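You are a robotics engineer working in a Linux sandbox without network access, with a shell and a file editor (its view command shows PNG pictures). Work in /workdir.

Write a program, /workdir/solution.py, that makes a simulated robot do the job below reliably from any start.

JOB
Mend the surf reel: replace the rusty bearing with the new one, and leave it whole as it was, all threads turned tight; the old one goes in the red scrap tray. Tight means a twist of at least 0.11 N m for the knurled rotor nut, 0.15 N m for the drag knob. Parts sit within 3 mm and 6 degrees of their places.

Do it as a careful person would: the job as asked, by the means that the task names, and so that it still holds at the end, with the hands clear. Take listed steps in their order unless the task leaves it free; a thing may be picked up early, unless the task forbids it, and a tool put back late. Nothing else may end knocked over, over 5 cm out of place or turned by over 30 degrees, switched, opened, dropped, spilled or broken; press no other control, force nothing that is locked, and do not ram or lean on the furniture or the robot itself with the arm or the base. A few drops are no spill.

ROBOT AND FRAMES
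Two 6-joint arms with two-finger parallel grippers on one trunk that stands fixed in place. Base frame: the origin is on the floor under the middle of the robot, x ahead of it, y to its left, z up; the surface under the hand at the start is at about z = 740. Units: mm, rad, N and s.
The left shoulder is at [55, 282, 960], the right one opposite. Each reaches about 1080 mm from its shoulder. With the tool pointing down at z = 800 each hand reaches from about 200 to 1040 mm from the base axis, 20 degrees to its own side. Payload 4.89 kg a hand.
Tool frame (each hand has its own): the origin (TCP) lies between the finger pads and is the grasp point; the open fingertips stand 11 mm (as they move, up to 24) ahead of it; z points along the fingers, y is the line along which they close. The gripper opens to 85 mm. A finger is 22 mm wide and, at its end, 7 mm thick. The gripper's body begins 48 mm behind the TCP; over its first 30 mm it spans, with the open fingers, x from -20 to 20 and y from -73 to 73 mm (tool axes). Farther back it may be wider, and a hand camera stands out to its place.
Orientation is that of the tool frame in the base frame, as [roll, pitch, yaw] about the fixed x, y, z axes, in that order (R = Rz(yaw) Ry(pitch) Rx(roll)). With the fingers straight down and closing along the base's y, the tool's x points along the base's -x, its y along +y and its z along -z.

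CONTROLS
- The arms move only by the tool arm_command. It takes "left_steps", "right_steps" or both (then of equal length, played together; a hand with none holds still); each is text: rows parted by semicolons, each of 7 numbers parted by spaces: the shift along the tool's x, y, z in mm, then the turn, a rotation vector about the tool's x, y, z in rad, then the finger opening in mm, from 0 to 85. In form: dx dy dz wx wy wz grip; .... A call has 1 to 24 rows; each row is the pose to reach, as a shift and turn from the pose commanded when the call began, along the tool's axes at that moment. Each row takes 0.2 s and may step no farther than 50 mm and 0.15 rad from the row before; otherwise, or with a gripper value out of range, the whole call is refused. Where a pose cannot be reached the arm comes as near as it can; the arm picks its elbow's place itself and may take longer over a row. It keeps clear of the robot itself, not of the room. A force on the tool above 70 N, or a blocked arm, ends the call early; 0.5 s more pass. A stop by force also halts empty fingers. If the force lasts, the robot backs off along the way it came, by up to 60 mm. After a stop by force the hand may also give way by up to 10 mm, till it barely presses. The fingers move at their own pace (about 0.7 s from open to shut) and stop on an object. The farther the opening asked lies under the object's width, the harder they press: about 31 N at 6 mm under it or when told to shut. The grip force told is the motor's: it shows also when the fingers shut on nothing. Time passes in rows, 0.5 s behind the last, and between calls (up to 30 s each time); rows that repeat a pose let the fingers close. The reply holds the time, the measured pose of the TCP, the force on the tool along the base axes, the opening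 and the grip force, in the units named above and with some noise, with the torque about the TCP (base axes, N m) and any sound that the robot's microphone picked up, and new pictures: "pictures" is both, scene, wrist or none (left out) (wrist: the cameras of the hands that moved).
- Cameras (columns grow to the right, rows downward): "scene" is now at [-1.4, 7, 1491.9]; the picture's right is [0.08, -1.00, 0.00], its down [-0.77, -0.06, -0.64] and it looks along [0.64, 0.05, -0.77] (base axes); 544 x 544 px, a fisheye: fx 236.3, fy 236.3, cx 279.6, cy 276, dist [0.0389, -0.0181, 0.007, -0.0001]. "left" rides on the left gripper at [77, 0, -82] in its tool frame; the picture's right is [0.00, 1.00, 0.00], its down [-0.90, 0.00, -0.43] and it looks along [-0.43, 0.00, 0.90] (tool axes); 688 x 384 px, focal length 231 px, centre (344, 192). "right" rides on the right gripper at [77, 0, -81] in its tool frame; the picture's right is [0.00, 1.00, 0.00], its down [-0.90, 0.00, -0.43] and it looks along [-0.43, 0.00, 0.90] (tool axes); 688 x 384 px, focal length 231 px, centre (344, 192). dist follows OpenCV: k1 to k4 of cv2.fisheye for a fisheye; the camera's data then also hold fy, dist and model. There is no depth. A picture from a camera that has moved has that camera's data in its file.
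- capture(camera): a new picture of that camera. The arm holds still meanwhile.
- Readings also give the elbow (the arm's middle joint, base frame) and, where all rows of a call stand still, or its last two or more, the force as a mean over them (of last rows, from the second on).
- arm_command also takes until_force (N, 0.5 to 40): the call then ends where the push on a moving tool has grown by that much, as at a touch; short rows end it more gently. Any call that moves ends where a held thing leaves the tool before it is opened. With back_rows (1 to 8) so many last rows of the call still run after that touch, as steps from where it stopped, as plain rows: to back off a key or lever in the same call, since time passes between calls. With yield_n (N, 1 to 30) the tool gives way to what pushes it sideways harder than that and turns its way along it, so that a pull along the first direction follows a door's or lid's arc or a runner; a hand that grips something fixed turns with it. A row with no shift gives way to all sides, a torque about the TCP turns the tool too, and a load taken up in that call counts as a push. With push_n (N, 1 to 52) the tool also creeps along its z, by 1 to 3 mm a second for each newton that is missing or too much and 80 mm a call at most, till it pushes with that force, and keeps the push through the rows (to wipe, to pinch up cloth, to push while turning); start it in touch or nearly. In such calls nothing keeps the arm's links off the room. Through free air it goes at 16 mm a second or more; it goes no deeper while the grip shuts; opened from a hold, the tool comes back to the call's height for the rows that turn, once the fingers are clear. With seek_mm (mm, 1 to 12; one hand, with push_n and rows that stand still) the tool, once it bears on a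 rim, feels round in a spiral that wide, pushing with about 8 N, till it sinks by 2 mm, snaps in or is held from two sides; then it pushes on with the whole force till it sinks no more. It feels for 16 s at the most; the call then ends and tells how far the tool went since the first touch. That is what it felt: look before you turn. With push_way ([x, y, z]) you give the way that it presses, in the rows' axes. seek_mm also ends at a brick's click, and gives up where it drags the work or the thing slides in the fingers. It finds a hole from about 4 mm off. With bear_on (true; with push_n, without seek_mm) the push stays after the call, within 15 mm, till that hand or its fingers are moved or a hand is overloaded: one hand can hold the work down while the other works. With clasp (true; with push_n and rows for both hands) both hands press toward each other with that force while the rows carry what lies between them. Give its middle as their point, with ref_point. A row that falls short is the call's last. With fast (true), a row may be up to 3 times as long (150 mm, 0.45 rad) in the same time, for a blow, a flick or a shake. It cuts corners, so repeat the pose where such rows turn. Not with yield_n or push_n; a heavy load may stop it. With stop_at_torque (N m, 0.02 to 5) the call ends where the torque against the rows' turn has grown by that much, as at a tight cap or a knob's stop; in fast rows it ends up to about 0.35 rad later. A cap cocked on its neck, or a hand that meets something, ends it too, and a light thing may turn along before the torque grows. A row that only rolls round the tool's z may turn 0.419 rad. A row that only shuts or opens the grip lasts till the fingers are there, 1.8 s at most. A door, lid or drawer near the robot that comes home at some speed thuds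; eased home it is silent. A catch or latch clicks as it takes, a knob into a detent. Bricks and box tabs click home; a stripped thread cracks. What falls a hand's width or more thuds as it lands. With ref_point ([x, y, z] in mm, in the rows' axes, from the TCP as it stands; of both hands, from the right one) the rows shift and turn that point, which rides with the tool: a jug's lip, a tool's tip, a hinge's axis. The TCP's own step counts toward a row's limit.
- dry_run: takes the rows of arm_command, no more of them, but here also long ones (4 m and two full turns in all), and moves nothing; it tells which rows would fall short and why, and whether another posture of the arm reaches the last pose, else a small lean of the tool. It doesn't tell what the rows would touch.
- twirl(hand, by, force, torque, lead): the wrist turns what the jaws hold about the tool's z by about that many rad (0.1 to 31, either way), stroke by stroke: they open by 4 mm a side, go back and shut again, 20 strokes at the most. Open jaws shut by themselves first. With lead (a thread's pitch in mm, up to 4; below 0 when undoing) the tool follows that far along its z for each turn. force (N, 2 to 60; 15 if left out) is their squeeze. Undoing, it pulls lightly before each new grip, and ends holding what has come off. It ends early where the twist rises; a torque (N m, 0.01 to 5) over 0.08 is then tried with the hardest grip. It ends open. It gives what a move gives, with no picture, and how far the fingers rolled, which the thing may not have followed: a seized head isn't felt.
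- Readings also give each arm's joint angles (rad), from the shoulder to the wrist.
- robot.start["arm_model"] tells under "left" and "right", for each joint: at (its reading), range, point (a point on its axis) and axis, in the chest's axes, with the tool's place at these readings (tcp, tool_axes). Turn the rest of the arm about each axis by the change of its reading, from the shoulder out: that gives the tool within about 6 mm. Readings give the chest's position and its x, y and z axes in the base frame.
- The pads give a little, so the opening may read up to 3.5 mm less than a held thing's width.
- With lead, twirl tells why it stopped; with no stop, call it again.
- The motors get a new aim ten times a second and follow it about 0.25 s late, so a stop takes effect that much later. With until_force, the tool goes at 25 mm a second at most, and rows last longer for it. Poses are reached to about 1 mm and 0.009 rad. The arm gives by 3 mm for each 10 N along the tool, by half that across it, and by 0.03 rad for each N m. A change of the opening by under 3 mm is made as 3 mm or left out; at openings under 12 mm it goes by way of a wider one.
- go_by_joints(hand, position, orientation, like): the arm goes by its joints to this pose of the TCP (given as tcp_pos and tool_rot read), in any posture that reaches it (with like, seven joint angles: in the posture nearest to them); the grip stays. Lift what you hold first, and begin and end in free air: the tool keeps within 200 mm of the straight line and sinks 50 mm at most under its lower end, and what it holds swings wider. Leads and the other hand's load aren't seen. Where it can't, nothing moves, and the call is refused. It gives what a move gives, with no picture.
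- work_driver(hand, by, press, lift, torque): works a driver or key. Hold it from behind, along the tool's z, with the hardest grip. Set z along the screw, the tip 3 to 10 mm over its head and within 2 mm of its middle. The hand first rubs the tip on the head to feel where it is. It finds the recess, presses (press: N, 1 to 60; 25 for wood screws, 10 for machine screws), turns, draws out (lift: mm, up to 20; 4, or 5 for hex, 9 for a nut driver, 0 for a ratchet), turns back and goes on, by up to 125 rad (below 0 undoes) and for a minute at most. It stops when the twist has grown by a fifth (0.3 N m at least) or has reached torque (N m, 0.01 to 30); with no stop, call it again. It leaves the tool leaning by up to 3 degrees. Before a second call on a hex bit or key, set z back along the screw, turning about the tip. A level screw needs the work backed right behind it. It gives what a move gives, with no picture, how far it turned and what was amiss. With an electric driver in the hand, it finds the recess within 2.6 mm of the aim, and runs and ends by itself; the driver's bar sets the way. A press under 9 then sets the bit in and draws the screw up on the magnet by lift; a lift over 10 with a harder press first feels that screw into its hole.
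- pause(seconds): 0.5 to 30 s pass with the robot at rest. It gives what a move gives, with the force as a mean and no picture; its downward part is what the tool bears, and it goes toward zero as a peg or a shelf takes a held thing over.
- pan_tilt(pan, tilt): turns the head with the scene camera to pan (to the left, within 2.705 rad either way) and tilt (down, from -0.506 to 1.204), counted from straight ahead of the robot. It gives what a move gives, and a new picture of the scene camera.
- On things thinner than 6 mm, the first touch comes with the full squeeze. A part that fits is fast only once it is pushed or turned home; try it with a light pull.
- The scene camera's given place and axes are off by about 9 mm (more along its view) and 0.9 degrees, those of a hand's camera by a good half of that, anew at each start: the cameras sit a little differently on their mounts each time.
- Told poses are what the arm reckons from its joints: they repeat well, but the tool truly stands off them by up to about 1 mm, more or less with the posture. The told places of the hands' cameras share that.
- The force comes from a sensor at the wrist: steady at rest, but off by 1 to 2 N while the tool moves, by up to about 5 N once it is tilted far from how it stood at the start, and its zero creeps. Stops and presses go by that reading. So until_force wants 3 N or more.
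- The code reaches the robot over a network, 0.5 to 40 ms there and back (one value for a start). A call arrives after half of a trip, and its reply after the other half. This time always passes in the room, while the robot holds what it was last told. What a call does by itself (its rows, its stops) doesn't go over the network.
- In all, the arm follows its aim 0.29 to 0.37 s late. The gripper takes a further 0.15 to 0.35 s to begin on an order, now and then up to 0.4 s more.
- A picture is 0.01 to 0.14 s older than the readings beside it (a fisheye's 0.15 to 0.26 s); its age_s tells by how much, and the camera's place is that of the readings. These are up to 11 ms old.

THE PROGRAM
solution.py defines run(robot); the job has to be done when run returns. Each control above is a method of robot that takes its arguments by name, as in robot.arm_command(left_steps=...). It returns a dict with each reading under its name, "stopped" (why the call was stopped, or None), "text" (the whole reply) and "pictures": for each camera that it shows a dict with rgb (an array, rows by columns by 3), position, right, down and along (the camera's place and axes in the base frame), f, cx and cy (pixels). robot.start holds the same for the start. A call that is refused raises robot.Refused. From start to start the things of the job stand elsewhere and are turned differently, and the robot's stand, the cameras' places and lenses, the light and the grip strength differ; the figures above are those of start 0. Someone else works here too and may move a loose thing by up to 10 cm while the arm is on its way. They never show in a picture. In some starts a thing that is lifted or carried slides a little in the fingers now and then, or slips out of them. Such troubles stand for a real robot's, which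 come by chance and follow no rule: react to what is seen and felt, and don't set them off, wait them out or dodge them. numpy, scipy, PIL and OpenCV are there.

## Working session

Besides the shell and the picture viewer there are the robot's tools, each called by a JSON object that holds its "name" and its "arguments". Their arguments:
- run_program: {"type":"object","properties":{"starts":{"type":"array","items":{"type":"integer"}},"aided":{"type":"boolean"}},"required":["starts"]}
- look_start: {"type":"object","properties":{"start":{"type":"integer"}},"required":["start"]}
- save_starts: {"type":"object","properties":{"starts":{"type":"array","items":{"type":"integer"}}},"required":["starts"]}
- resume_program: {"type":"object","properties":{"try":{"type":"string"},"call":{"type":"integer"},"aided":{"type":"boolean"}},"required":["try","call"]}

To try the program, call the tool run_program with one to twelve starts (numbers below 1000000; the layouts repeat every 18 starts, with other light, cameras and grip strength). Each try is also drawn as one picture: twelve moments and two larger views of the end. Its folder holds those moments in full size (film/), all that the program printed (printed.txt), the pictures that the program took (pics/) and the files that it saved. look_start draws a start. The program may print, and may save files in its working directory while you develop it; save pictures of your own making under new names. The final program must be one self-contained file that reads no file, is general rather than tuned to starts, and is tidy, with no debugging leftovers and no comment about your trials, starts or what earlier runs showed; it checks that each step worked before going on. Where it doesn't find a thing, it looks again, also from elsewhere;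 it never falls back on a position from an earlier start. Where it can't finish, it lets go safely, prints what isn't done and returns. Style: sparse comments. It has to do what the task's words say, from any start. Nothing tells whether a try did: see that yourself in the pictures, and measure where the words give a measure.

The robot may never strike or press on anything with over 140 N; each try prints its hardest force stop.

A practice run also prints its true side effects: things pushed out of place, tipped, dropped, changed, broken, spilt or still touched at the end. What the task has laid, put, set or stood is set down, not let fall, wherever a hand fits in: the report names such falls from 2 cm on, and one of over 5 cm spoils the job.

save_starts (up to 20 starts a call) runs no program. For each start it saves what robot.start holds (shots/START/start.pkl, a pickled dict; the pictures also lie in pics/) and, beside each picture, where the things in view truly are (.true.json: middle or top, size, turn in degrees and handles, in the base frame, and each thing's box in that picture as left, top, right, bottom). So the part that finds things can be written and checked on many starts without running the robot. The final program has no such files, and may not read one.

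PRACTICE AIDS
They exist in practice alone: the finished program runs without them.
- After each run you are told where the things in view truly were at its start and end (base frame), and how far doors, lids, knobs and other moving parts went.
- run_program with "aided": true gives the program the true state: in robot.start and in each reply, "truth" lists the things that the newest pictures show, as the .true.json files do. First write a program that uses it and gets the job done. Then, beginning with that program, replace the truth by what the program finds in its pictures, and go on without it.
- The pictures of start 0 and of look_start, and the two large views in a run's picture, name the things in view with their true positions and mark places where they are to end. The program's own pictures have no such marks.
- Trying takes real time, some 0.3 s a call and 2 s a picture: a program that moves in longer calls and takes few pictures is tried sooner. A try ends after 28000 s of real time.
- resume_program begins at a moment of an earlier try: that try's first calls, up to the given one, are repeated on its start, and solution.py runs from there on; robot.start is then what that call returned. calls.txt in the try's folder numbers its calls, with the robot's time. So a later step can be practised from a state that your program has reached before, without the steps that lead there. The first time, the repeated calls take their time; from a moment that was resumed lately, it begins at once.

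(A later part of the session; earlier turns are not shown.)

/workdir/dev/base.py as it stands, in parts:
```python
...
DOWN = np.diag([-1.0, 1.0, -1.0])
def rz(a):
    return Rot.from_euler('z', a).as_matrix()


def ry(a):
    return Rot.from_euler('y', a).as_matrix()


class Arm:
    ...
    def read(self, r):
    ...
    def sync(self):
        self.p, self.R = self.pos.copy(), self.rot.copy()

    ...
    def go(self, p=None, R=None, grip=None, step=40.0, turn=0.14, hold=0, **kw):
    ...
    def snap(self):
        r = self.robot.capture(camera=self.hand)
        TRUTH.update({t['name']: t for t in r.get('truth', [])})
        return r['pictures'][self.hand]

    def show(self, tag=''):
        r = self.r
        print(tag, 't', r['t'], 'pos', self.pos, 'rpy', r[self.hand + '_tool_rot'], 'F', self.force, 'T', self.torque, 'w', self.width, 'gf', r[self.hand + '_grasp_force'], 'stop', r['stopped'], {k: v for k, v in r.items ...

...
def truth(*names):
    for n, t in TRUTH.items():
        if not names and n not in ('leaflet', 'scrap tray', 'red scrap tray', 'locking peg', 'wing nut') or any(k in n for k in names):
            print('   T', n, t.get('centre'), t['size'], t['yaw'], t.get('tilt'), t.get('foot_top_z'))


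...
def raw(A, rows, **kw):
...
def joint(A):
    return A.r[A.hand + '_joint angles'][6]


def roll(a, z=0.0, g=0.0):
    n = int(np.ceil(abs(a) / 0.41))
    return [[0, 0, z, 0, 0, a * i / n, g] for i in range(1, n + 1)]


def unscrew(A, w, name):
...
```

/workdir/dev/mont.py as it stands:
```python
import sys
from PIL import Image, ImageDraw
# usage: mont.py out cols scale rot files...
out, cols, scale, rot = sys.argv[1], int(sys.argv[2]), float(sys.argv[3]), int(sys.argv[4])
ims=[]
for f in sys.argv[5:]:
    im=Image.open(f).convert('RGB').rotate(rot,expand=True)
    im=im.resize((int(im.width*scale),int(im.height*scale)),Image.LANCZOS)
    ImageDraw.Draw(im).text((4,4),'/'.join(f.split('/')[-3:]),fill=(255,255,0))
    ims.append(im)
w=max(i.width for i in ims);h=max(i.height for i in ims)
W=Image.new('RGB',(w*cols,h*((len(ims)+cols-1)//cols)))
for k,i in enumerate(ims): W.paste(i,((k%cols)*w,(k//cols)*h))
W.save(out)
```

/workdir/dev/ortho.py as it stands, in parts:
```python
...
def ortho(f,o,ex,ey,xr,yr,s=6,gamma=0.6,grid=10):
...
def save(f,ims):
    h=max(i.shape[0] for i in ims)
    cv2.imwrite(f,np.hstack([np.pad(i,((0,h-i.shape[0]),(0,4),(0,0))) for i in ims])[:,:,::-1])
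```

View /tmp/a.png

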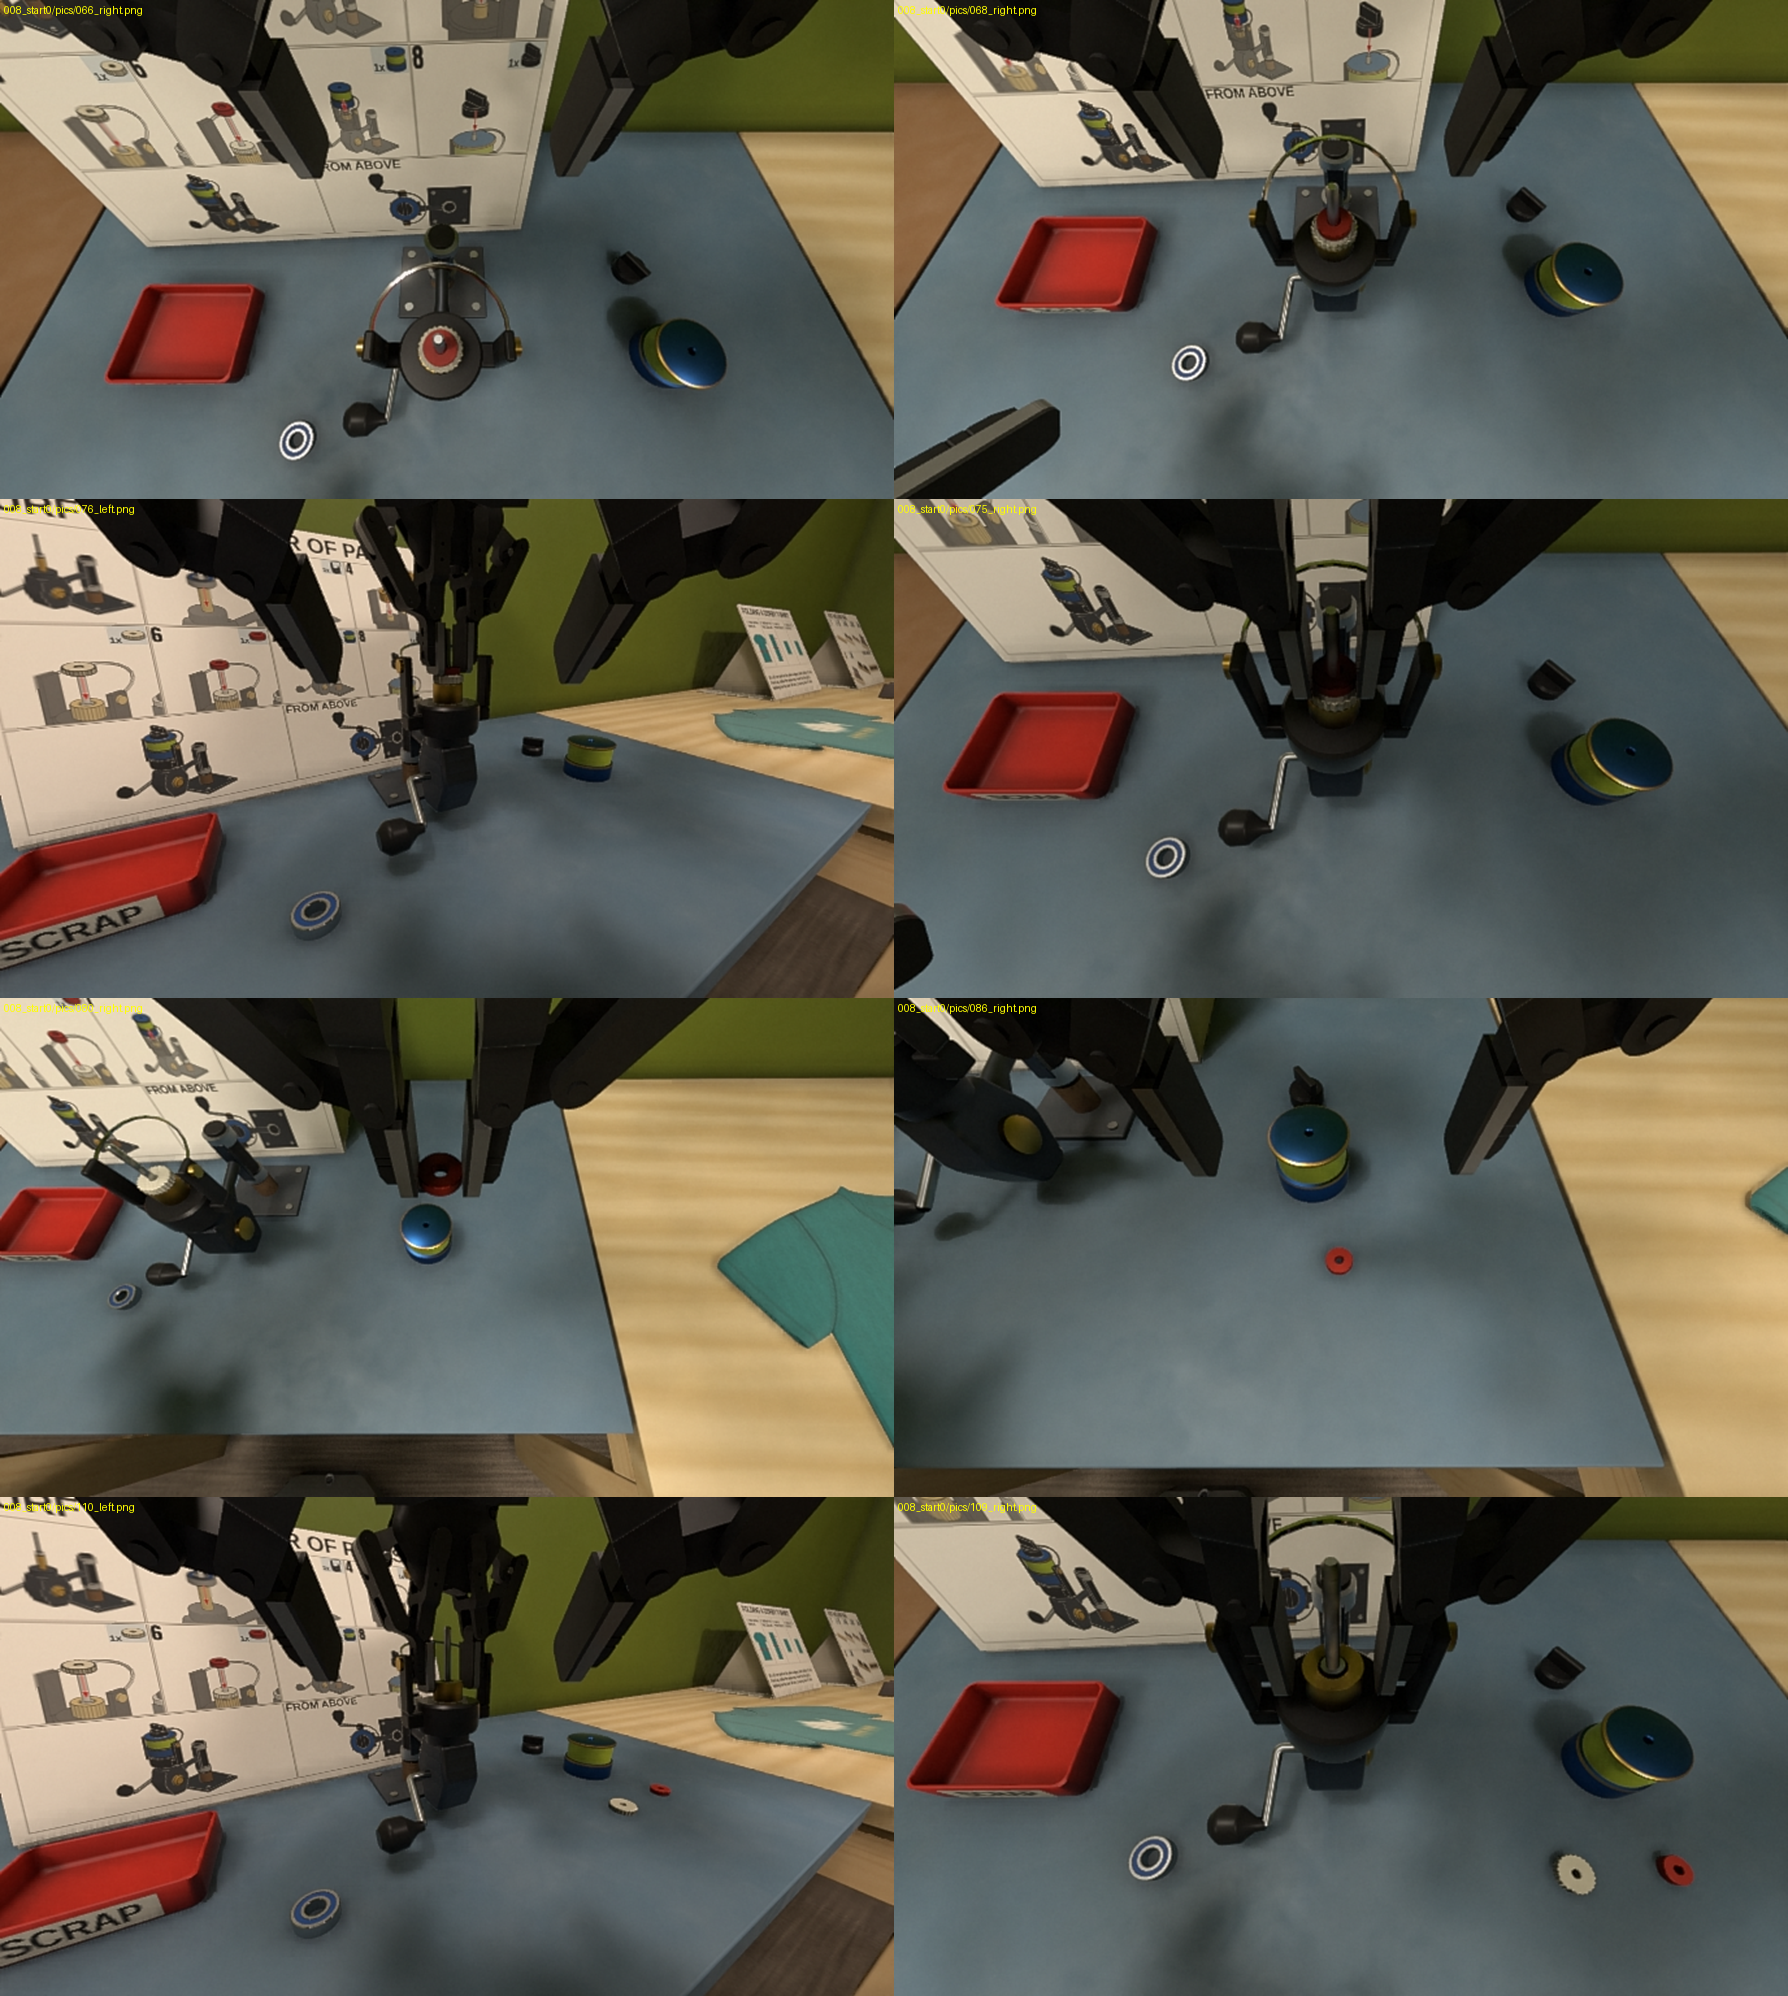

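```bash
cd /workdir; cat >> dev/base.py <<'EOF'


def park(A, xy, z, w, name):
    A.go([*A.p[:2], 1000], step=15); A.sync()
    A.go([*xy, 1000], DOWN); A.snap(); A.sync()
    A.go([*xy, z + 6])
    A.go([*xy, z - 4], until_force=3, step=2); A.show(name + ' down')
    A.go(grip=min(85, w + 10), hold=1); A.go([*xy, 880], grip=85); A.snap(); truth(name)
    A.go([*xy, 1000]); A.sync()
EOF
cat dev/base.py > solution.py; cat >> solution.py <<'EOF'

def run(robot):
    L, A = Arm(robot, 'left'), Arm(robot, 'right')
    c = np.array([592,-100,0.])
    A.go(c + [0,0,886.5], DOWN, hold=1); A.show('at nut')
    ok = unscrew(A, 25, 'nut'); print(ok); A.snap(); truth('nut', 'rotor')
    if not ok: return
    raw(A, [[0,0,-8,0,0,0,15]]); raw(A, roll(0.33 - joint(A), 0, 15))
    A.snap(); truth('nut')
    park(A, [450, -260], 772, 25, 'nut')
    A.go(c + [0,0,1000], DOWN, grip=85); A.sync()
    A.go(c + [0,0,940], DOWN, hold=1); A.snap(); A.sync()
    A.go(c + [0,0,885], DOWN, hold=1, step=10); A.show('at rotor'); A.snap(); L.snap()
    A.go(grip=60, hold=1); A.show('rotor grip'); A.snap(); L.snap()
    A.go(c + [0,0,895], step=3, hold=2); A.show('lift'); A.snap(); truth('rotor', 'bearing')
    park(A, [460, -150], 796, 78, 'rotor')
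    A.go(c + [0,0,1000], DOWN, grip=85); A.sync()
    A.go(c + [0,0,920], DOWN, hold=1); A.snap(); L.snap(); truth()
    A.go(c + [60,0,930], DOWN, hold=1); A.snap()
    A.go(c + [-40,0,930], DOWN, hold=1)
    A.go(c + [-50,0,900], ry(-0.8) @ DOWN, hold=1); A.snap()
    A.go(c + [0,0,950], DOWN, hold=1)
EOF
```

```text
(no output)
```

{"name": "resume_program", "arguments": {"try": "008_start0", "call": 89, "aided": true}}

```text
start 0: the program ran to its end; ended at 258 s after 64 calls; force stops 0; side effects: none; picture: runs/009_start0/film.png
truly, at the start (base frame, mm): new bearing middle [533.0, 24.0, 744.0], turned 53.0 degrees; rotor middle [600.0, -100.0, 866.0], turned -90.0 degrees; reel spool middle [592.0, -100.0, 879.0], turned -90.0 degrees; drag knob middle [592.0, -100.0, 913.0], turned -90.0 degrees; red scrap tray top [622.0, 140.0, 744.0], turned -90.0 degrees; scrap tray middle [622.0, 140.0, 752.0], turned -90.0 degrees; leaflet middle [800.0, 24.0, 883.0], turned -87.0 degrees
truly, at the end (base frame, mm): new bearing middle [533.0, 24.0, 744.0], turned 53.0 degrees; rotor middle [468.0, -149.0, 777.0], turned -90.0 degrees; click ratchet middle [520.0, -261.0, 743.0], turned -89.0 degrees; spool spacer middle [521.0, -331.0, 743.0], turned -89.0 degrees; reel spool middle [600.0, -310.0, 762.0], turned -89.0 degrees; knurled rotor nut middle [450.0, -260.0, 747.0], turned -153.0 degrees; drag knob middle [689.0, -300.0, 752.0], turned -146.0 degrees; rusty bearing middle [592.0, -100.0, 837.0], turned -90.0 degrees; red scrap tray top [622.0, 140.0, 744.0], turned -90.0 degrees; leaflet middle [800.0, 24.0, 883.0], turned -87.0 degrees; scrap tray middle [622.0, 140.0, 752.0], turned -90.0 degrees
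-3.136, -0.002, 0.031] F [0.1 0.8 0. ] T [-0.12 -0.01  0.02] w 24.9 gf 27.7 stop None {}
[]
True
   T rotor [600.0, -100.0, 866.0] [78.0, 69.0, 74.0] -90.0 0 [829.0, 903.0]
   T knurled rotor nut [592.0, -100.0, 870.0] [25.0, 25.0, 15.0] 28.0 0 [862.0, 877.0]
   T knurled rotor nut [592.0, -100.0, 878.0] [25.0, 25.0, 15.0] -154.0 0 [871.0, 886.0]
nut down t 223.9 pos [ 450.  -260.3  772.9] rpy [-3.141, 0.002, -3.136] F [0.3 0.5 1. ] T [-0.06 -0.01  0.03] w 24.9 gf 27.3 stop stopped in row 5 (right hand): the force on the tool changed by as much as was asked; the commanded pose now lies on the row's line, as far along as the tool got {}
   T knurled rotor nut [450.0, -260.0, 747.0] [25.0, 25.0, 15.0] -153.0 0 [740.0, 755.0]
at rotor t 233.9 pos [ 592.1 -100.6  884.5] rpy [-3.138, 0.003, -3.136] F [ 0.3 -0.2  1.3] T [0.02 0.04 0.03] w 85.2 gf 0.0 stop None {}
rotor grip t 235.6 pos [ 592.1 -100.   885. ] rpy [-3.138, 0.005, -3.136] F [0.4 0.1 1.5] T [-0.02  0.05  0.02] w 78.0 gf 31.0 stop None {}
lift t 237.4 pos [ 592.  -100.2  894.8] rpy [-3.138, 0.003, -3.136] F [ 0.4 -0.2 -0.6] T [0.06 0.05 0.01] w 78.0 gf 30.7 stop None {}
   T new bearing [533.0, 24.0, 744.0] [28.0, 28.0, 9.0] 53.0 0 [740.0, 749.0]
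   T rotor [600.0, -101.0, 876.0] [78.0, 69.0, 74.0] -90.0 0 [839.0, 913.0]
   T knurled rotor nut [450.0, -260.0, 747.0] [25.0, 25.0, 15.0] -153.0 0 [740.0, 755.0]
rotor down t 244.2 pos [ 460.2 -148.8  795.8] rpy [-3.139, 0.002, 3.14] F [0.  0.2 1.2] T [-0.01 -0.05  0.04] w 78.0 gf 31.1 stop stopped in row 5 (right hand): the force on the tool changed by as much as was asked; the commanded pose now lies on the row's line, as far along as the tool got {}
   T rotor [468.0, -149.0, 777.0] [78.0, 69.0, 74.0] -90.0 0 [740.0, 814.0]
   T knurled rotor nut [450.0, -260.0, 747.0] [25.0, 25.0, 15.0] -153.0 0 [740.0, 755.0]
   T new bearing [533.0, 24.0, 744.0] [28.0, 28.0, 9.0] 53.0 0 [740.0, 749.0]
   T rotor [468.0, -149.0, 777.0] [78.0, 69.0, 74.0] -90.0 0 [740.0, 814.0]
   T click ratchet [520.0, -261.0, 743.0] [25.0, 25.0, 6.0] -89.0 0 [740.0, 746.0]
   T spool spacer [521.0, -331.0, 743.0] [19.0, 19.0, 6.0] -89.0 0 [740.0, 746.0]
   T reel spool [600.0, -310.0, 762.0] [57.0, 57.0, 44.0] -89.0 0 [740.0, 784.0]
   T knurled rotor nut [450.0, -260.0, 747.0] [25.0, 25.0, 15.0] -153.0 0 [740.0, 755.0]
   T drag knob [689.0, -300.0, 752.0] [32.0, 32.0, 25.0] -146.0 0 [740.0, 765.0]
   T rusty bearing [592.0, -100.0, 837.0] [28.0, 28.0, 9.0] -90.0 0 [832.0, 841.0]
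```

```bash
cd /workdir; cut -c1-190 runs/009_start0/printed.txt | head -40; ls runs/009_start0/pics/*.png | xargs -n1 basename | tr '\n' ' '; tail -2 runs/009_start0/calls.txt
```

```text
at nut t 147.3 pos [ 591.8 -100.3  886.5] rpy [3.14, 0.0, 3.14] F [ 0.1 -0.3  0.6] T [ 0.03 -0.01  0.05] w 33.3 gf 0.1 stop None {}
stroke 0 t 154.2 pos [591.9 -99.8 888. ] rpy [-3.139, 0.0, 0.033] F [ 0.4  0.4 -5.5] T [-0.07  0.02 -0.01] w 24.0 gf 25.0 stop None {}
[]
stroke 1 t 164.0 pos [592.4 -99.8 888.4] rpy [-3.138, 0.0, 0.031] F [-0.1  0.7 -5.9] T [-0.1  -0.06  0.01] w 24.3 gf 24.8 stop None {}
[]
stroke 2 t 173.7 pos [592.3 -99.7 889.5] rpy [-3.138, -0.002, 0.032] F [ 0.4  0.3 -5.6] T [-0.04  0.06  0.01] w 24.3 gf 27.6 stop None {}
[]
stroke 3 t 183.5 pos [592.4 -99.7 890.5] rpy [-3.14, -0.002, 0.035] F [ 0.4  0.1 -6. ] T [0.   0.05 0.03] w 24.9 gf 28.4 stop None {}
[]
stroke 4 t 193.5 pos [592.1 -99.7 891.3] rpy [-3.138, 0.0, 0.028] F [ 0.3  0.3 -5.7] T [0.   0.   0.04] w 24.9 gf 27.8 stop None {}
[]
stroke 5 t 203.7 pos [592.1 -99.7 892.4] rpy [-3.14, 0.0, 0.035] F [ 0.3  0.7 -5.6] T [-0.08 -0.01  0.02] w 24.9 gf 27.5 stop None {}
[]
stroke 6 t 213.4 pos [592.4 -99.4 894.9] rpy [-3.136, -0.002, 0.031] F [0.1 0.8 0. ] T [-0.12 -0.01  0.02] w 24.9 gf 27.7 stop None {}
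[]
True
   T rotor [600.0, -100.0, 866.0] [78.0, 69.0, 74.0] -90.0 0 [829.0, 903.0]
   T knurled rotor nut [592.0, -100.0, 870.0] [25.0, 25.0, 15.0] 28.0 0 [862.0, 877.0]
   T knurled rotor nut [592.0, -100.0, 878.0] [25.0, 25.0, 15.0] -154.0 0 [871.0, 886.0]
nut down t 223.9 pos [ 450.  -260.3  772.9] rpy [-3.141, 0.002, -3.136] F [0.3 0.5 1. ] T [-0.06 -0.01  0.03] w 24.9 gf 27.3 stop stopped in row 5 (right hand): the force on the tool changed
   T knurled rotor nut [450.0, -260.0, 747.0] [25.0, 25.0, 15.0] -153.0 0 [740.0, 755.0]
at rotor t 233.9 pos [ 592.1 -100.6  884.5] rpy [-3.138, 0.003, -3.136] F [ 0.3 -0.2  1.3] T [0.02 0.04 0.03] w 85.2 gf 0.0 stop None {}
rotor grip t 235.6 pos [ 592.1 -100.   885. ] rpy [-3.138, 0.005, -3.136] F [0.4 0.1 1.5] T [-0.02  0.05  0.02] w 78.0 gf 31.0 stop None {}
lift t 237.4 pos [ 592.  -100.2  894.8] rpy [-3.138, 0.003, -3.136] F [ 0.4 -0.2 -0.6] T [0.06 0.05 0.01] w 78.0 gf 30.7 stop None {}
   T new bearing [533.0, 24.0, 744.0] [28.0, 28.0, 9.0] 53.0 0 [740.0, 749.0]
   T rotor [600.0, -101.0, 876.0] [78.0, 69.0, 74.0] -90.0 0 [839.0, 913.0]
   T knurled rotor nut [450.0, -260.0, 747.0] [25.0, 25.0, 15.0] -153.0 0 [740.0, 755.0]
rotor down t 244.2 pos [ 460.2 -148.8  795.8] rpy [-3.139, 0.002, 3.14] F [0.  0.2 1.2] T [-0.01 -0.05  0.04] w 78.0 gf 31.1 stop stopped in row 5 (right hand): the force on the tool changed
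   T rotor [468.0, -149.0, 777.0] [78.0, 69.0, 74.0] -90.0 0 [740.0, 814.0]
   T knurled rotor nut [450.0, -260.0, 747.0] [25.0, 25.0, 15.0] -153.0 0 [740.0, 755.0]
   T new bearing [533.0, 24.0, 744.0] [28.0, 28.0, 9.0] 53.0 0 [740.0, 749.0]
   T rotor [468.0, -149.0, 777.0] [78.0, 69.0, 74.0] -90.0 0 [740.0, 814.0]
   T click ratchet [520.0, -261.0, 743.0] [25.0, 25.0, 6.0] -89.0 0 [740.0, 746.0]
   T spool spacer [521.0, -331.0, 743.0] [19.0, 19.0, 6.0] -89.0 0 [740.0, 746.0]
   T reel spool [600.0, -310.0, 762.0] [57.0, 57.0, 44.0] -89.0 0 [740.0, 784.0]
   T knurled rotor nut [450.0, -260.0, 747.0] [25.0, 25.0, 15.0] -153.0 0 [740.0, 755.0]
   T drag knob [689.0, -300.0, 752.0] [32.0, 32.0, 25.0] -146.0 0 [740.0, 765.0]
   T rusty bearing [592.0, -100.0, 837.0] [28.0, 28.0, 9.0] -90.0 0 [832.0, 841.0]
137_right.png 141_right.png 144_right.png 149_right.png 154_right.png 156_right.png 157_left.png 159_right.png 160_left.png 162_right.png 166_right.png 171_right.png 175_right.png 176_left.png 178_right.png 182_right.png 152 255.7 s capture
153 257.8 s arm_command
```

```bash
cd /workdir; P=runs/009_start0/pics; python3 dev/mont.py /tmp/a.png 2 1.3 180 $P/{144_right,159_right,171_right,175_right,178_right,182_right}.png; cd dev; python3 -c "
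from ortho import *
a=ortho('../runs/009_start0/pics/182_right.png',[592,-100,0],[0,-1,0],[0,0,1],(-35,25),(810,925),s=8,grid=5)
save('/tmp/b.png',[a])
"; grep -n "" ../runs/009_start0/calls.txt | sed -n 140,153p
```

```text
140:140 245.7 s arm_command
141:141 246.9 s arm_command
142:142 246.9 s capture
143:143 248.2 s arm_command
144:144 249.7 s arm_command
145:145 250.9 s arm_command
146:146 250.9 s capture
147:147 250.9 s capture
148:148 252.2 s arm_command
149:149 252.2 s capture
150:150 253.7 s arm_command
151:151 255.7 s arm_command
152:152 255.7 s capture
153:153 257.8 s arm_command
```

View /tmp/a.png

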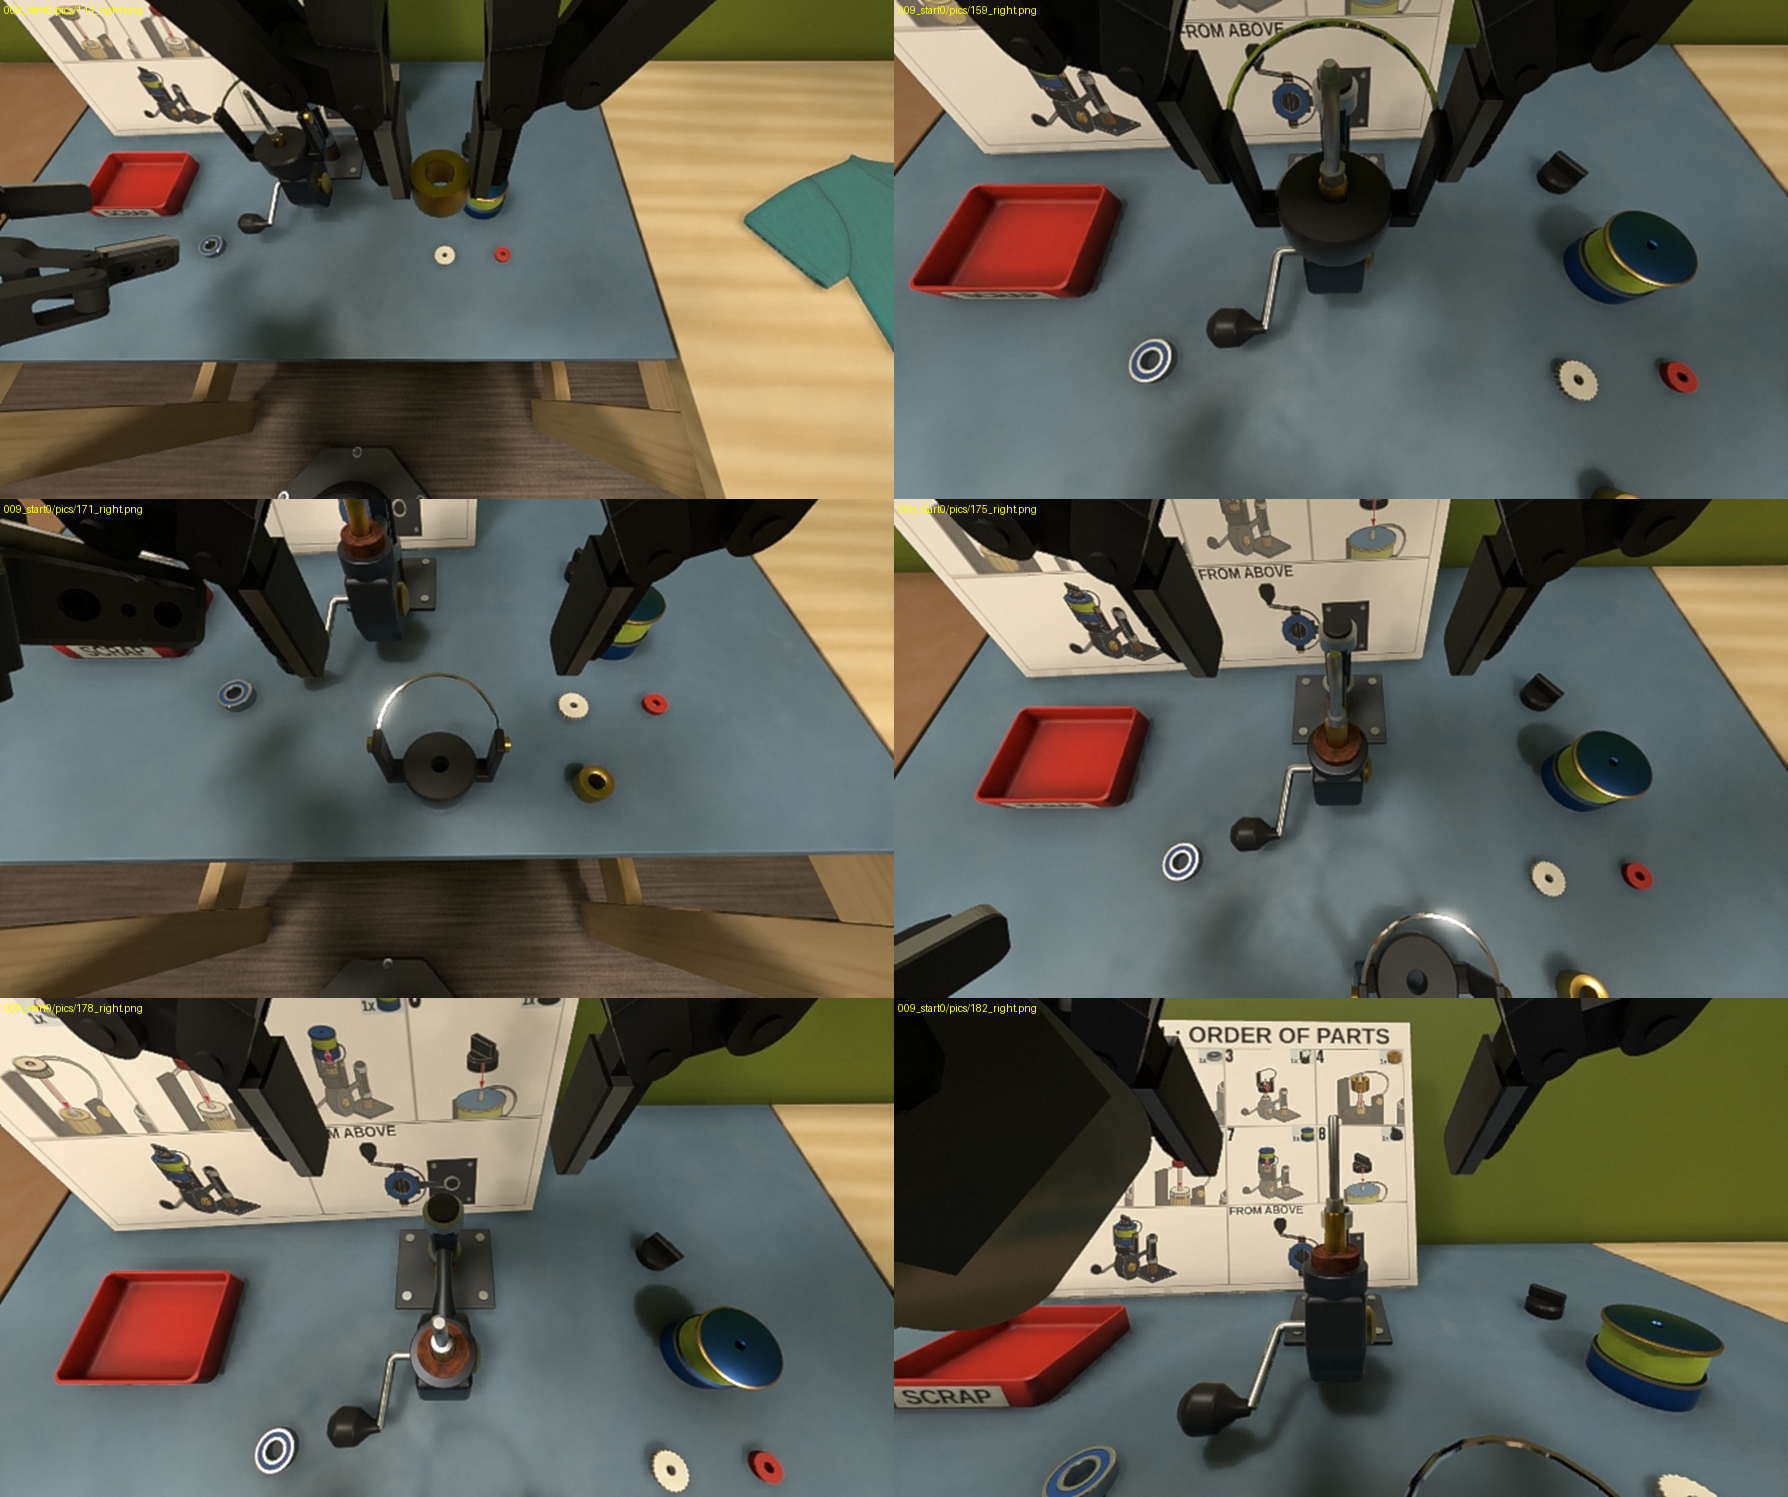

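View /tmp/b.png

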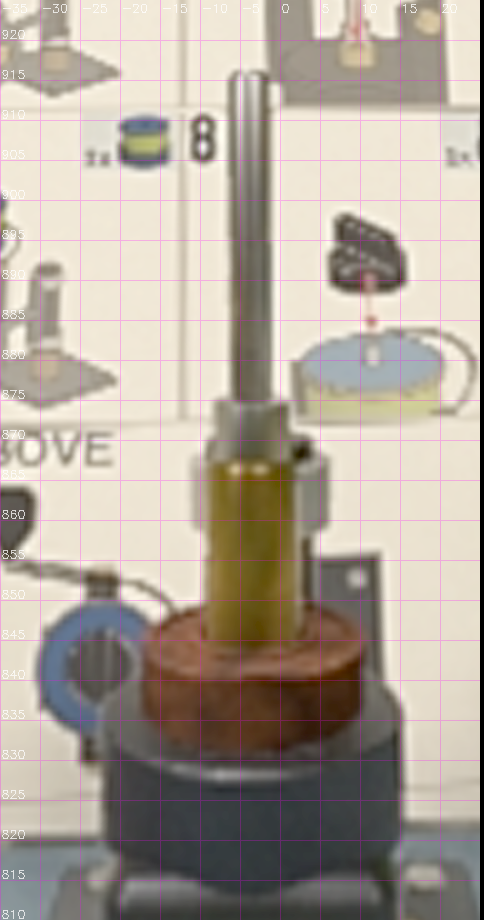

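```bash
cd /workdir; cat dev/base.py > solution.py; cat >> solution.py <<'EOF'

def err(A, p, R):
    return np.round(A.pos - p, 2), np.round(Rot.from_matrix(A.rot @ R.T).as_rotvec() * 1000, 1)

def fine(A, p, R, n=2):
    for i in range(n):
        A.sync(); A.go(p, R, hold=1)

def run(robot):
    L, A = Arm(robot, 'left'), Arm(robot, 'right')
    c = np.array([592,-100,0.])
    L.go([450, 300, 1100], DOWN)
    p = c + [0, 0, 950]
    for i in range(3):
        A.go(p, DOWN, hold=1); print('same', *err(A, p, DOWN))
    for i in range(2):
        A.read(robot.pause(seconds=0.5)); print('pause', *err(A, p, DOWN))
    for d in ([0,0,30],[30,0,0],[0,30,0],[0,-30,0],[-30,0,0]):
        A.go(p + d); A.go(p, hold=1); print('from', d, *err(A, p, DOWN))
    for i in range(4):
        fine(A, p, DOWN, 1); print('fine', *err(A, p, DOWN))
    for i in range(5):
        q = p + [0.2 * i, 0, 0]; A.go(q, hold=1); print('small', *err(A, q, DOWN))
    al = np.radians(22); R = ry(-al) @ DOWN
    def tcp(xy, ztip): return np.array([*xy[:2], ztip]) - R[:, 2] * 23.8
    A.go(tcp(c, 930), R, grip=40); A.sync()
    A.go(tcp(c, 850), R, step=15); fine(A, tcp(c, 845), R, 1)
    A.go(tcp(c, 837.3), until_force=4, hold=1); A.show('at bearing'); A.snap()
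    A.go(grip=18, hold=1); A.show('grip'); A.snap()
    for z in (839, 841, 845):
        A.go(tcp(c, z), hold=2); A.show('lift'); A.snap(); truth('rusty')
    A.go(tcp(c, 935), step=15); A.snap(); truth('rusty'); A.sync()
    t = [622, 140]
    A.go(tcp(t, 935), R); A.sync(); A.go(tcp(t, 760), R); A.snap()
    A.go(tcp(t, 744), until_force=3, step=2); A.show('down')
    A.go(grip=38, hold=1); A.go(tcp(t, 860), R); A.snap(); truth('rusty'); A.sync()
    t = [533, 24]
    A.go(tcp(t, 860), R, grip=45); A.snap(); A.sync(); A.go(tcp(t, 755), R); fine(A, tcp(t, 752), R, 1)
    A.go(tcp(t, 745.3), until_force=4, hold=1); A.show('at new'); A.snap()
    A.go(grip=18, hold=1); A.show('grip'); A.snap()
    A.go(tcp(t, 930)); A.sync(); A.go(tcp(c, 930), R); fine(A, tcp(c, 925), R, 1); A.snap(); truth('new')
    A.go(tcp(c, 890), until_force=4, step=5); A.show('on shaft'); A.snap(); truth('new')
EOF
```

```text
(no output)
```

{"name": "resume_program", "arguments": {"try": "009_start0", "call": 153, "aided": true}}

```text
start 0: the program ran to its end; ended at 319 s after 61 calls; force stops 0; side effects: sr bearing is still touched; picture: runs/010_start0/film.png
truly, at the start (base frame, mm): new bearing middle [533.0, 24.0, 744.0], turned 53.0 degrees; rotor middle [600.0, -100.0, 866.0], turned -90.0 degrees; reel spool middle [592.0, -100.0, 879.0], turned -90.0 degrees; drag knob middle [592.0, -100.0, 913.0], turned -90.0 degrees; red scrap tray top [622.0, 140.0, 744.0], turned -90.0 degrees; scrap tray middle [622.0, 140.0, 752.0], turned -90.0 degrees; leaflet middle [800.0, 24.0, 883.0], turned -87.0 degrees
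truly, at the end (base frame, mm): new bearing middle [593.0, -100.0, 889.0], turned 53.0 degrees; rotor middle [468.0, -149.0, 777.0], turned -90.0 degrees; click ratchet middle [520.0, -261.0, 743.0], turned -89.0 degrees; spool spacer middle [521.0, -331.0, 743.0], turned -89.0 degrees; reel spool middle [600.0, -310.0, 762.0], turned -89.0 degrees; knurled rotor nut middle [450.0, -260.0, 747.0], turned -153.0 degrees; drag knob middle [689.0, -300.0, 752.0], turned -146.0 degrees; rusty bearing middle [622.0, 140.0, 748.0], turned -90.0 degrees; red scrap tray top [622.0, 140.0, 744.0], turned -90.0 degrees; leaflet middle [800.0, 24.0, 883.0], turned -87.0 degrees; scrap tray middle [622.0, 140.0, 752.0], turned -90.0 degrees; locking peg middle [405.0, 508.0, 750.0], turned 0.0 degrees; locking peg middle [505.0, 508.0, 750.0], turned 0.0 degrees; wing nut middle [320.0, 508.0, 750.0], turned 0.0 degrees
 [1.6 0.  1.6]
from [0, 0, 30] [0.  0.3 0.5] [1.6 2.  1.6]
from [30, 0, 0] [-0.1  0.  -0.1] [1.6 0.  1.6]
from [0, 30, 0] [0.4 0.  0.3] [1.6 0.  1.6]
from [0, -30, 0] [-0.5 -0.1 -0.1] [0.6 2.  1.6]
from [-30, 0, 0] [-0.3  0.2 -0.4] [1.6 2.  1.6]
fine [ 0.7 -0.5  0.9] [1.6 0.  1.6]
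fine [-0.3  0.6 -0.1] [1.6 2.  1.6]
fine [-0.6 -0.6 -0.3] [ 1.6 -9.  -7.6]
fine [ 0.8 -0.5 -0.3] [1.6 2.  1.6]
small [ 0.7 -0.5 -0.3] [1.6 0.  1.6]
small [ 0.5 -0.5 -0.3] [1.6 0.  1.6]
small [ 0.3 -0.5 -0.3] [1.6 0.  1.6]
small [ 0.8 -0.2 -0.2] [1.6 0.  1.6]
small [ 0.6 -0.2 -0.1] [1.6 0.  1.6]
at bearing t 290.6 pos [ 583.  -100.6  859.2] rpy [3.141, 0.384, -3.14] F [ 0.2 -0.3  0.4] T [0.02 0.05 0.06] w 39.6 gf 0.1 stop None {}
grip t 292.1 pos [583.2 -99.7 859.4] rpy [-3.135, 0.386, -3.137] F [0.4 2.6 1.3] T [0.   0.08 0.07] w 27.9 gf 28.3 stop None {}
lift t 293.3 pos [583.2 -99.7 859.4] rpy [-3.134, 0.384, -3.137] F [ 0.   0.3 -2.3] T [0.02 0.1  0.1 ] w 27.9 gf 28.0 stop None {}
   T rusty bearing [592.0, -100.0, 837.0] [28.0, 28.0, 9.0] -90.0 0 [832.0, 841.0]
lift t 294.6 pos [583.3 -99.7 859.5] rpy [-3.133, 0.38, -3.136] F [-1.5  0.6 -8.8] T [-0.05  0.16  0.06] w 27.9 gf 28.5 stop None {}
   T rusty bearing [592.0, -100.0, 837.0] [28.0, 28.0, 9.0] -90.0 0 [832.0, 841.0]
lift t 295.9 pos [583.4 -99.5 863.5] rpy [-3.133, 0.38, -3.136] F [ -1.3   0.6 -10.8] T [0.01 0.12 0.05] w 27.9 gf 27.9 stop None {}
   T rusty bearing [592.0, -100.0, 841.0] [28.0, 28.0, 9.0] -90.0 0 [836.0, 845.0]
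   T rusty bearing [591.0, -100.0, 934.0] [28.0, 28.0, 9.0] -90.0 0 [929.0, 939.0]
down t 303.6 pos [613.3 140.  771.4] rpy [-3.141, 0.382, -3.136] F [ 0.6 -0.2  1. ] T [0.02 0.06 0.1 ] w 27.9 gf 28.6 stop stopped in row 8 (right hand): the force on the tool changed by as much as was asked; the commanded pose now lies on the row's line, as far along as the tool got {}
   T rusty bearing [622.0, 140.0, 748.0] [28.0, 28.0, 9.0] -90.0 0 [744.0, 753.0]
at new t 311.2 pos [523.7  24.1 767.5] rpy [-3.139, 0.381, -3.138] F [ 0.3 -0.6  0.1] T [0.04 0.04 0.09] w 44.7 gf 0.0 stop None {}
grip t 312.9 pos [523.6  24.1 767.5] rpy [-3.139, 0.381, -3.138] F [ 0.2 -0.5  0.1] T [0.06 0.03 0.09] w 27.6 gf 27.1 stop None {}
   T new bearing [593.0, -100.0, 924.0] [28.0, 28.0, 9.0] 53.0 0 [919.0, 928.0]
on shaft t 319.1 pos [583.4 -99.4 912.6] rpy [-3.141, 0.382, -3.138] F [ 0.4 -0.2  0.5] T [0.   0.08 0.06] w 27.6 gf 27.0 stop None {}
   T new bearing [593.0, -100.0, 889.0] [28.0, 28.0, 9.0] 53.0 0 [885.0, 894.0]
```

```bash
cd /workdir; cut -c1-190 runs/010_start0/printed.txt | head -24; ls runs/010_start0/pics/*.png | xargs -n1 basename | tr '\n' ' '; tail -2 runs/010_start0/calls.txt
```

```text
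same [-0.3 -0.1 -0.3] [1.6 2.  1.6]
same [-0.3 -0.1 -0.2] [1.6 0.  1.6]
same [-0.3 -0.1 -0.3] [1.6 2.  1.6]
pause [-0.3 -0.1 -0.3] [1.6 0.  1.6]
pause [-0.3 -0.1 -0.2] [1.6 0.  1.6]
from [0, 0, 30] [0.  0.3 0.5] [1.6 2.  1.6]
from [30, 0, 0] [-0.1  0.  -0.1] [1.6 0.  1.6]
from [0, 30, 0] [0.4 0.  0.3] [1.6 0.  1.6]
from [0, -30, 0] [-0.5 -0.1 -0.1] [0.6 2.  1.6]
from [-30, 0, 0] [-0.3  0.2 -0.4] [1.6 2.  1.6]
fine [ 0.7 -0.5  0.9] [1.6 0.  1.6]
fine [-0.3  0.6 -0.1] [1.6 2.  1.6]
fine [-0.6 -0.6 -0.3] [ 1.6 -9.  -7.6]
fine [ 0.8 -0.5 -0.3] [1.6 2.  1.6]
small [ 0.7 -0.5 -0.3] [1.6 0.  1.6]
small [ 0.5 -0.5 -0.3] [1.6 0.  1.6]
small [ 0.3 -0.5 -0.3] [1.6 0.  1.6]
small [ 0.8 -0.2 -0.2] [1.6 0.  1.6]
small [ 0.6 -0.2 -0.1] [1.6 0.  1.6]
at bearing t 290.6 pos [ 583.  -100.6  859.2] rpy [3.141, 0.384, -3.14] F [ 0.2 -0.3  0.4] T [0.02 0.05 0.06] w 39.6 gf 0.1 stop None {}
grip t 292.1 pos [583.2 -99.7 859.4] rpy [-3.135, 0.386, -3.137] F [0.4 2.6 1.3] T [0.   0.08 0.07] w 27.9 gf 28.3 stop None {}
lift t 293.3 pos [583.2 -99.7 859.4] rpy [-3.134, 0.384, -3.137] F [ 0.   0.3 -2.3] T [0.02 0.1  0.1 ] w 27.9 gf 28.0 stop None {}
   T rusty bearing [592.0, -100.0, 837.0] [28.0, 28.0, 9.0] -90.0 0 [832.0, 841.0]
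lift t 294.6 pos [583.3 -99.7 859.5] rpy [-3.133, 0.38, -3.136] F [-1.5  0.6 -8.8] T [-0.05  0.16  0.06] w 27.9 gf 28.5 stop None {}
216_right.png 218_right.png 220_right.png 222_right.png 224_right.png 227_right.png 230_right.png 234_right.png 236_right.png 240_right.png 242_right.png 247_right.png 249_right.png 213 319.1 s arm_command
214 319.1 s capture
```

```bash
cd /workdir; cat >> dev/base.py <<'EOF'


def probe(A, p, R, depth, offs, name, F=6, axis=1):
    for d in offs:
        o = np.zeros(3); o[axis] = d
        A.go(p + o, R, hold=1); p0 = A.pos.copy()
        A.go(p + o - [0, 0, depth], until_force=F, step=1.5)
        print('  probe', name, d, 'start', np.round(p0 - p, 1), 'end', np.round(A.pos - p, 1), 'F', A.force, 'STOP' if A.r['stopped'] else 'in')
        if not A.r['stopped']:
            return True
        A.go(A.p + [0, 0, p[2] - A.p[2]])
    return False
EOF
cat dev/base.py > solution.py; cat >> solution.py <<'EOF'

def run(robot):
    L, A = Arm(robot, 'left'), Arm(robot, 'right')
    c = np.array([592,-100,0.])
    A.grip = 18
    al = np.radians(22); R = ry(-al) @ DOWN
    def tcp(xy, ztip): return np.array([*xy[:2], ztip]) - R[:, 2] * 23.8
    c2 = c + [-0.4, 0, 0]
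    probe(A, tcp(c2, 878), R, 6, [3, 2.3, 1.7, 1.2, 0.6, 0], 'collar')
    probe(A, tcp(c2, 870), R, 6, [1.8, 1.4, 1.0, 0.6, 0.3, 0], 'pinion')
    A.snap(); truth('new')
    A.go(tcp(c2, 848), until_force=6, step=3); A.show('down'); A.snap(); truth('new')
    for z in (845, 843, 841, 839, 837):
        A.go(tcp(c2, z), hold=2); A.show('push'); A.snap(); truth('new')
    A.go(grip=38, hold=1); A.go(tcp(c, 935), step=15); A.sync()
    A.go(c + [0,0,950], DOWN, grip=15); A.sync()
    A.go(c + [0,0,872], DOWN, step=15, hold=1); A.snap(); truth('new')
    A.go(c + [0,0,858], until_force=4, step=2); A.show('touch top')
    A.go(A.p - [0,0,8], step=1, hold=2); A.show('press'); A.snap(); truth('new')
    A.go(c + [0,0,1000], DOWN, step=20); A.sync()
    t = np.array([460, -149, 0.])
    A.go(t + [0,0,1000], DOWN, grip=85); A.sync(); A.go(t + [0,0,830], DOWN); A.sync(); A.go(t + [0,0,796], DOWN, until_force=5, hold=1)
    A.go(grip=60, hold=1); A.show('rotor grip')
    A.go(t + [0,0,985]); A.sync(); A.go(c + [0,0,985], DOWN); A.sync(); A.go(c + [0,0,975], DOWN, hold=1); A.show('over'); A.snap(); truth('rotor')
    A.go(c + [0,0,915], until_force=5, step=4); A.show('on shaft'); A.snap(); truth('rotor')
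    probe(A, c + [0,0,915], DOWN, 5, [3, 2.3, 1.7, 1.2, 0.6, 0], 'rotor collar')
    probe(A, c + [0,0,908], DOWN, 6, [1.8, 1.4, 1.0, 0.6, 0.3, 0], 'rotor pinion')
    A.go(c + [0,0,880], until_force=6, step=3); A.show('down'); A.snap(); truth('rotor')
    A.go(grip=85, hold=1); A.go(c + [0,0,1000], DOWN, step=20); A.sync(); A.snap(); truth('rotor')
    t = np.array([450, -260, 0.])
    A.go(t + [0,0,1000], rz(np.pi/2) @ DOWN, grip=45); A.sync(); A.go(t + [0,0,790]); A.sync(); A.go(t + [0,0,772.5], until_force=5, hold=1)
    A.go(grip=15, hold=1); A.go(grip=36, hold=1); A.go(R=DOWN); A.go(grip=15, hold=1); A.show('nut grip')
    A.go(t + [0,0,960]); A.sync(); A.go(c + [0,0,960], DOWN); A.sync(); A.go(c + [0,0,950], DOWN, hold=1); A.show('over'); A.snap(); truth('nut')
    A.go(c + [0,0,905], until_force=5, step=4); A.show('on shaft'); A.snap(); truth('nut')
    probe(A, c + [0,0,905], DOWN, 6, [3, 2.3, 1.7, 1.2, 0.6, 0], 'nut collar')
    A.go(c + [0,0,900], DOWN); raw(A, roll(-2.85 - joint(A), 0, 15)); Rn = A.R
    probe(A, c + [0,0,898], Rn, 8, [1.2, 0.6, 0], 'nut pinion'); A.snap(); truth('nut')
    A.go(c + [0,0,885], until_force=4, step=1); A.show('nut seated'); A.snap(); truth('nut')
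EOF
```

```text
(no output)
```

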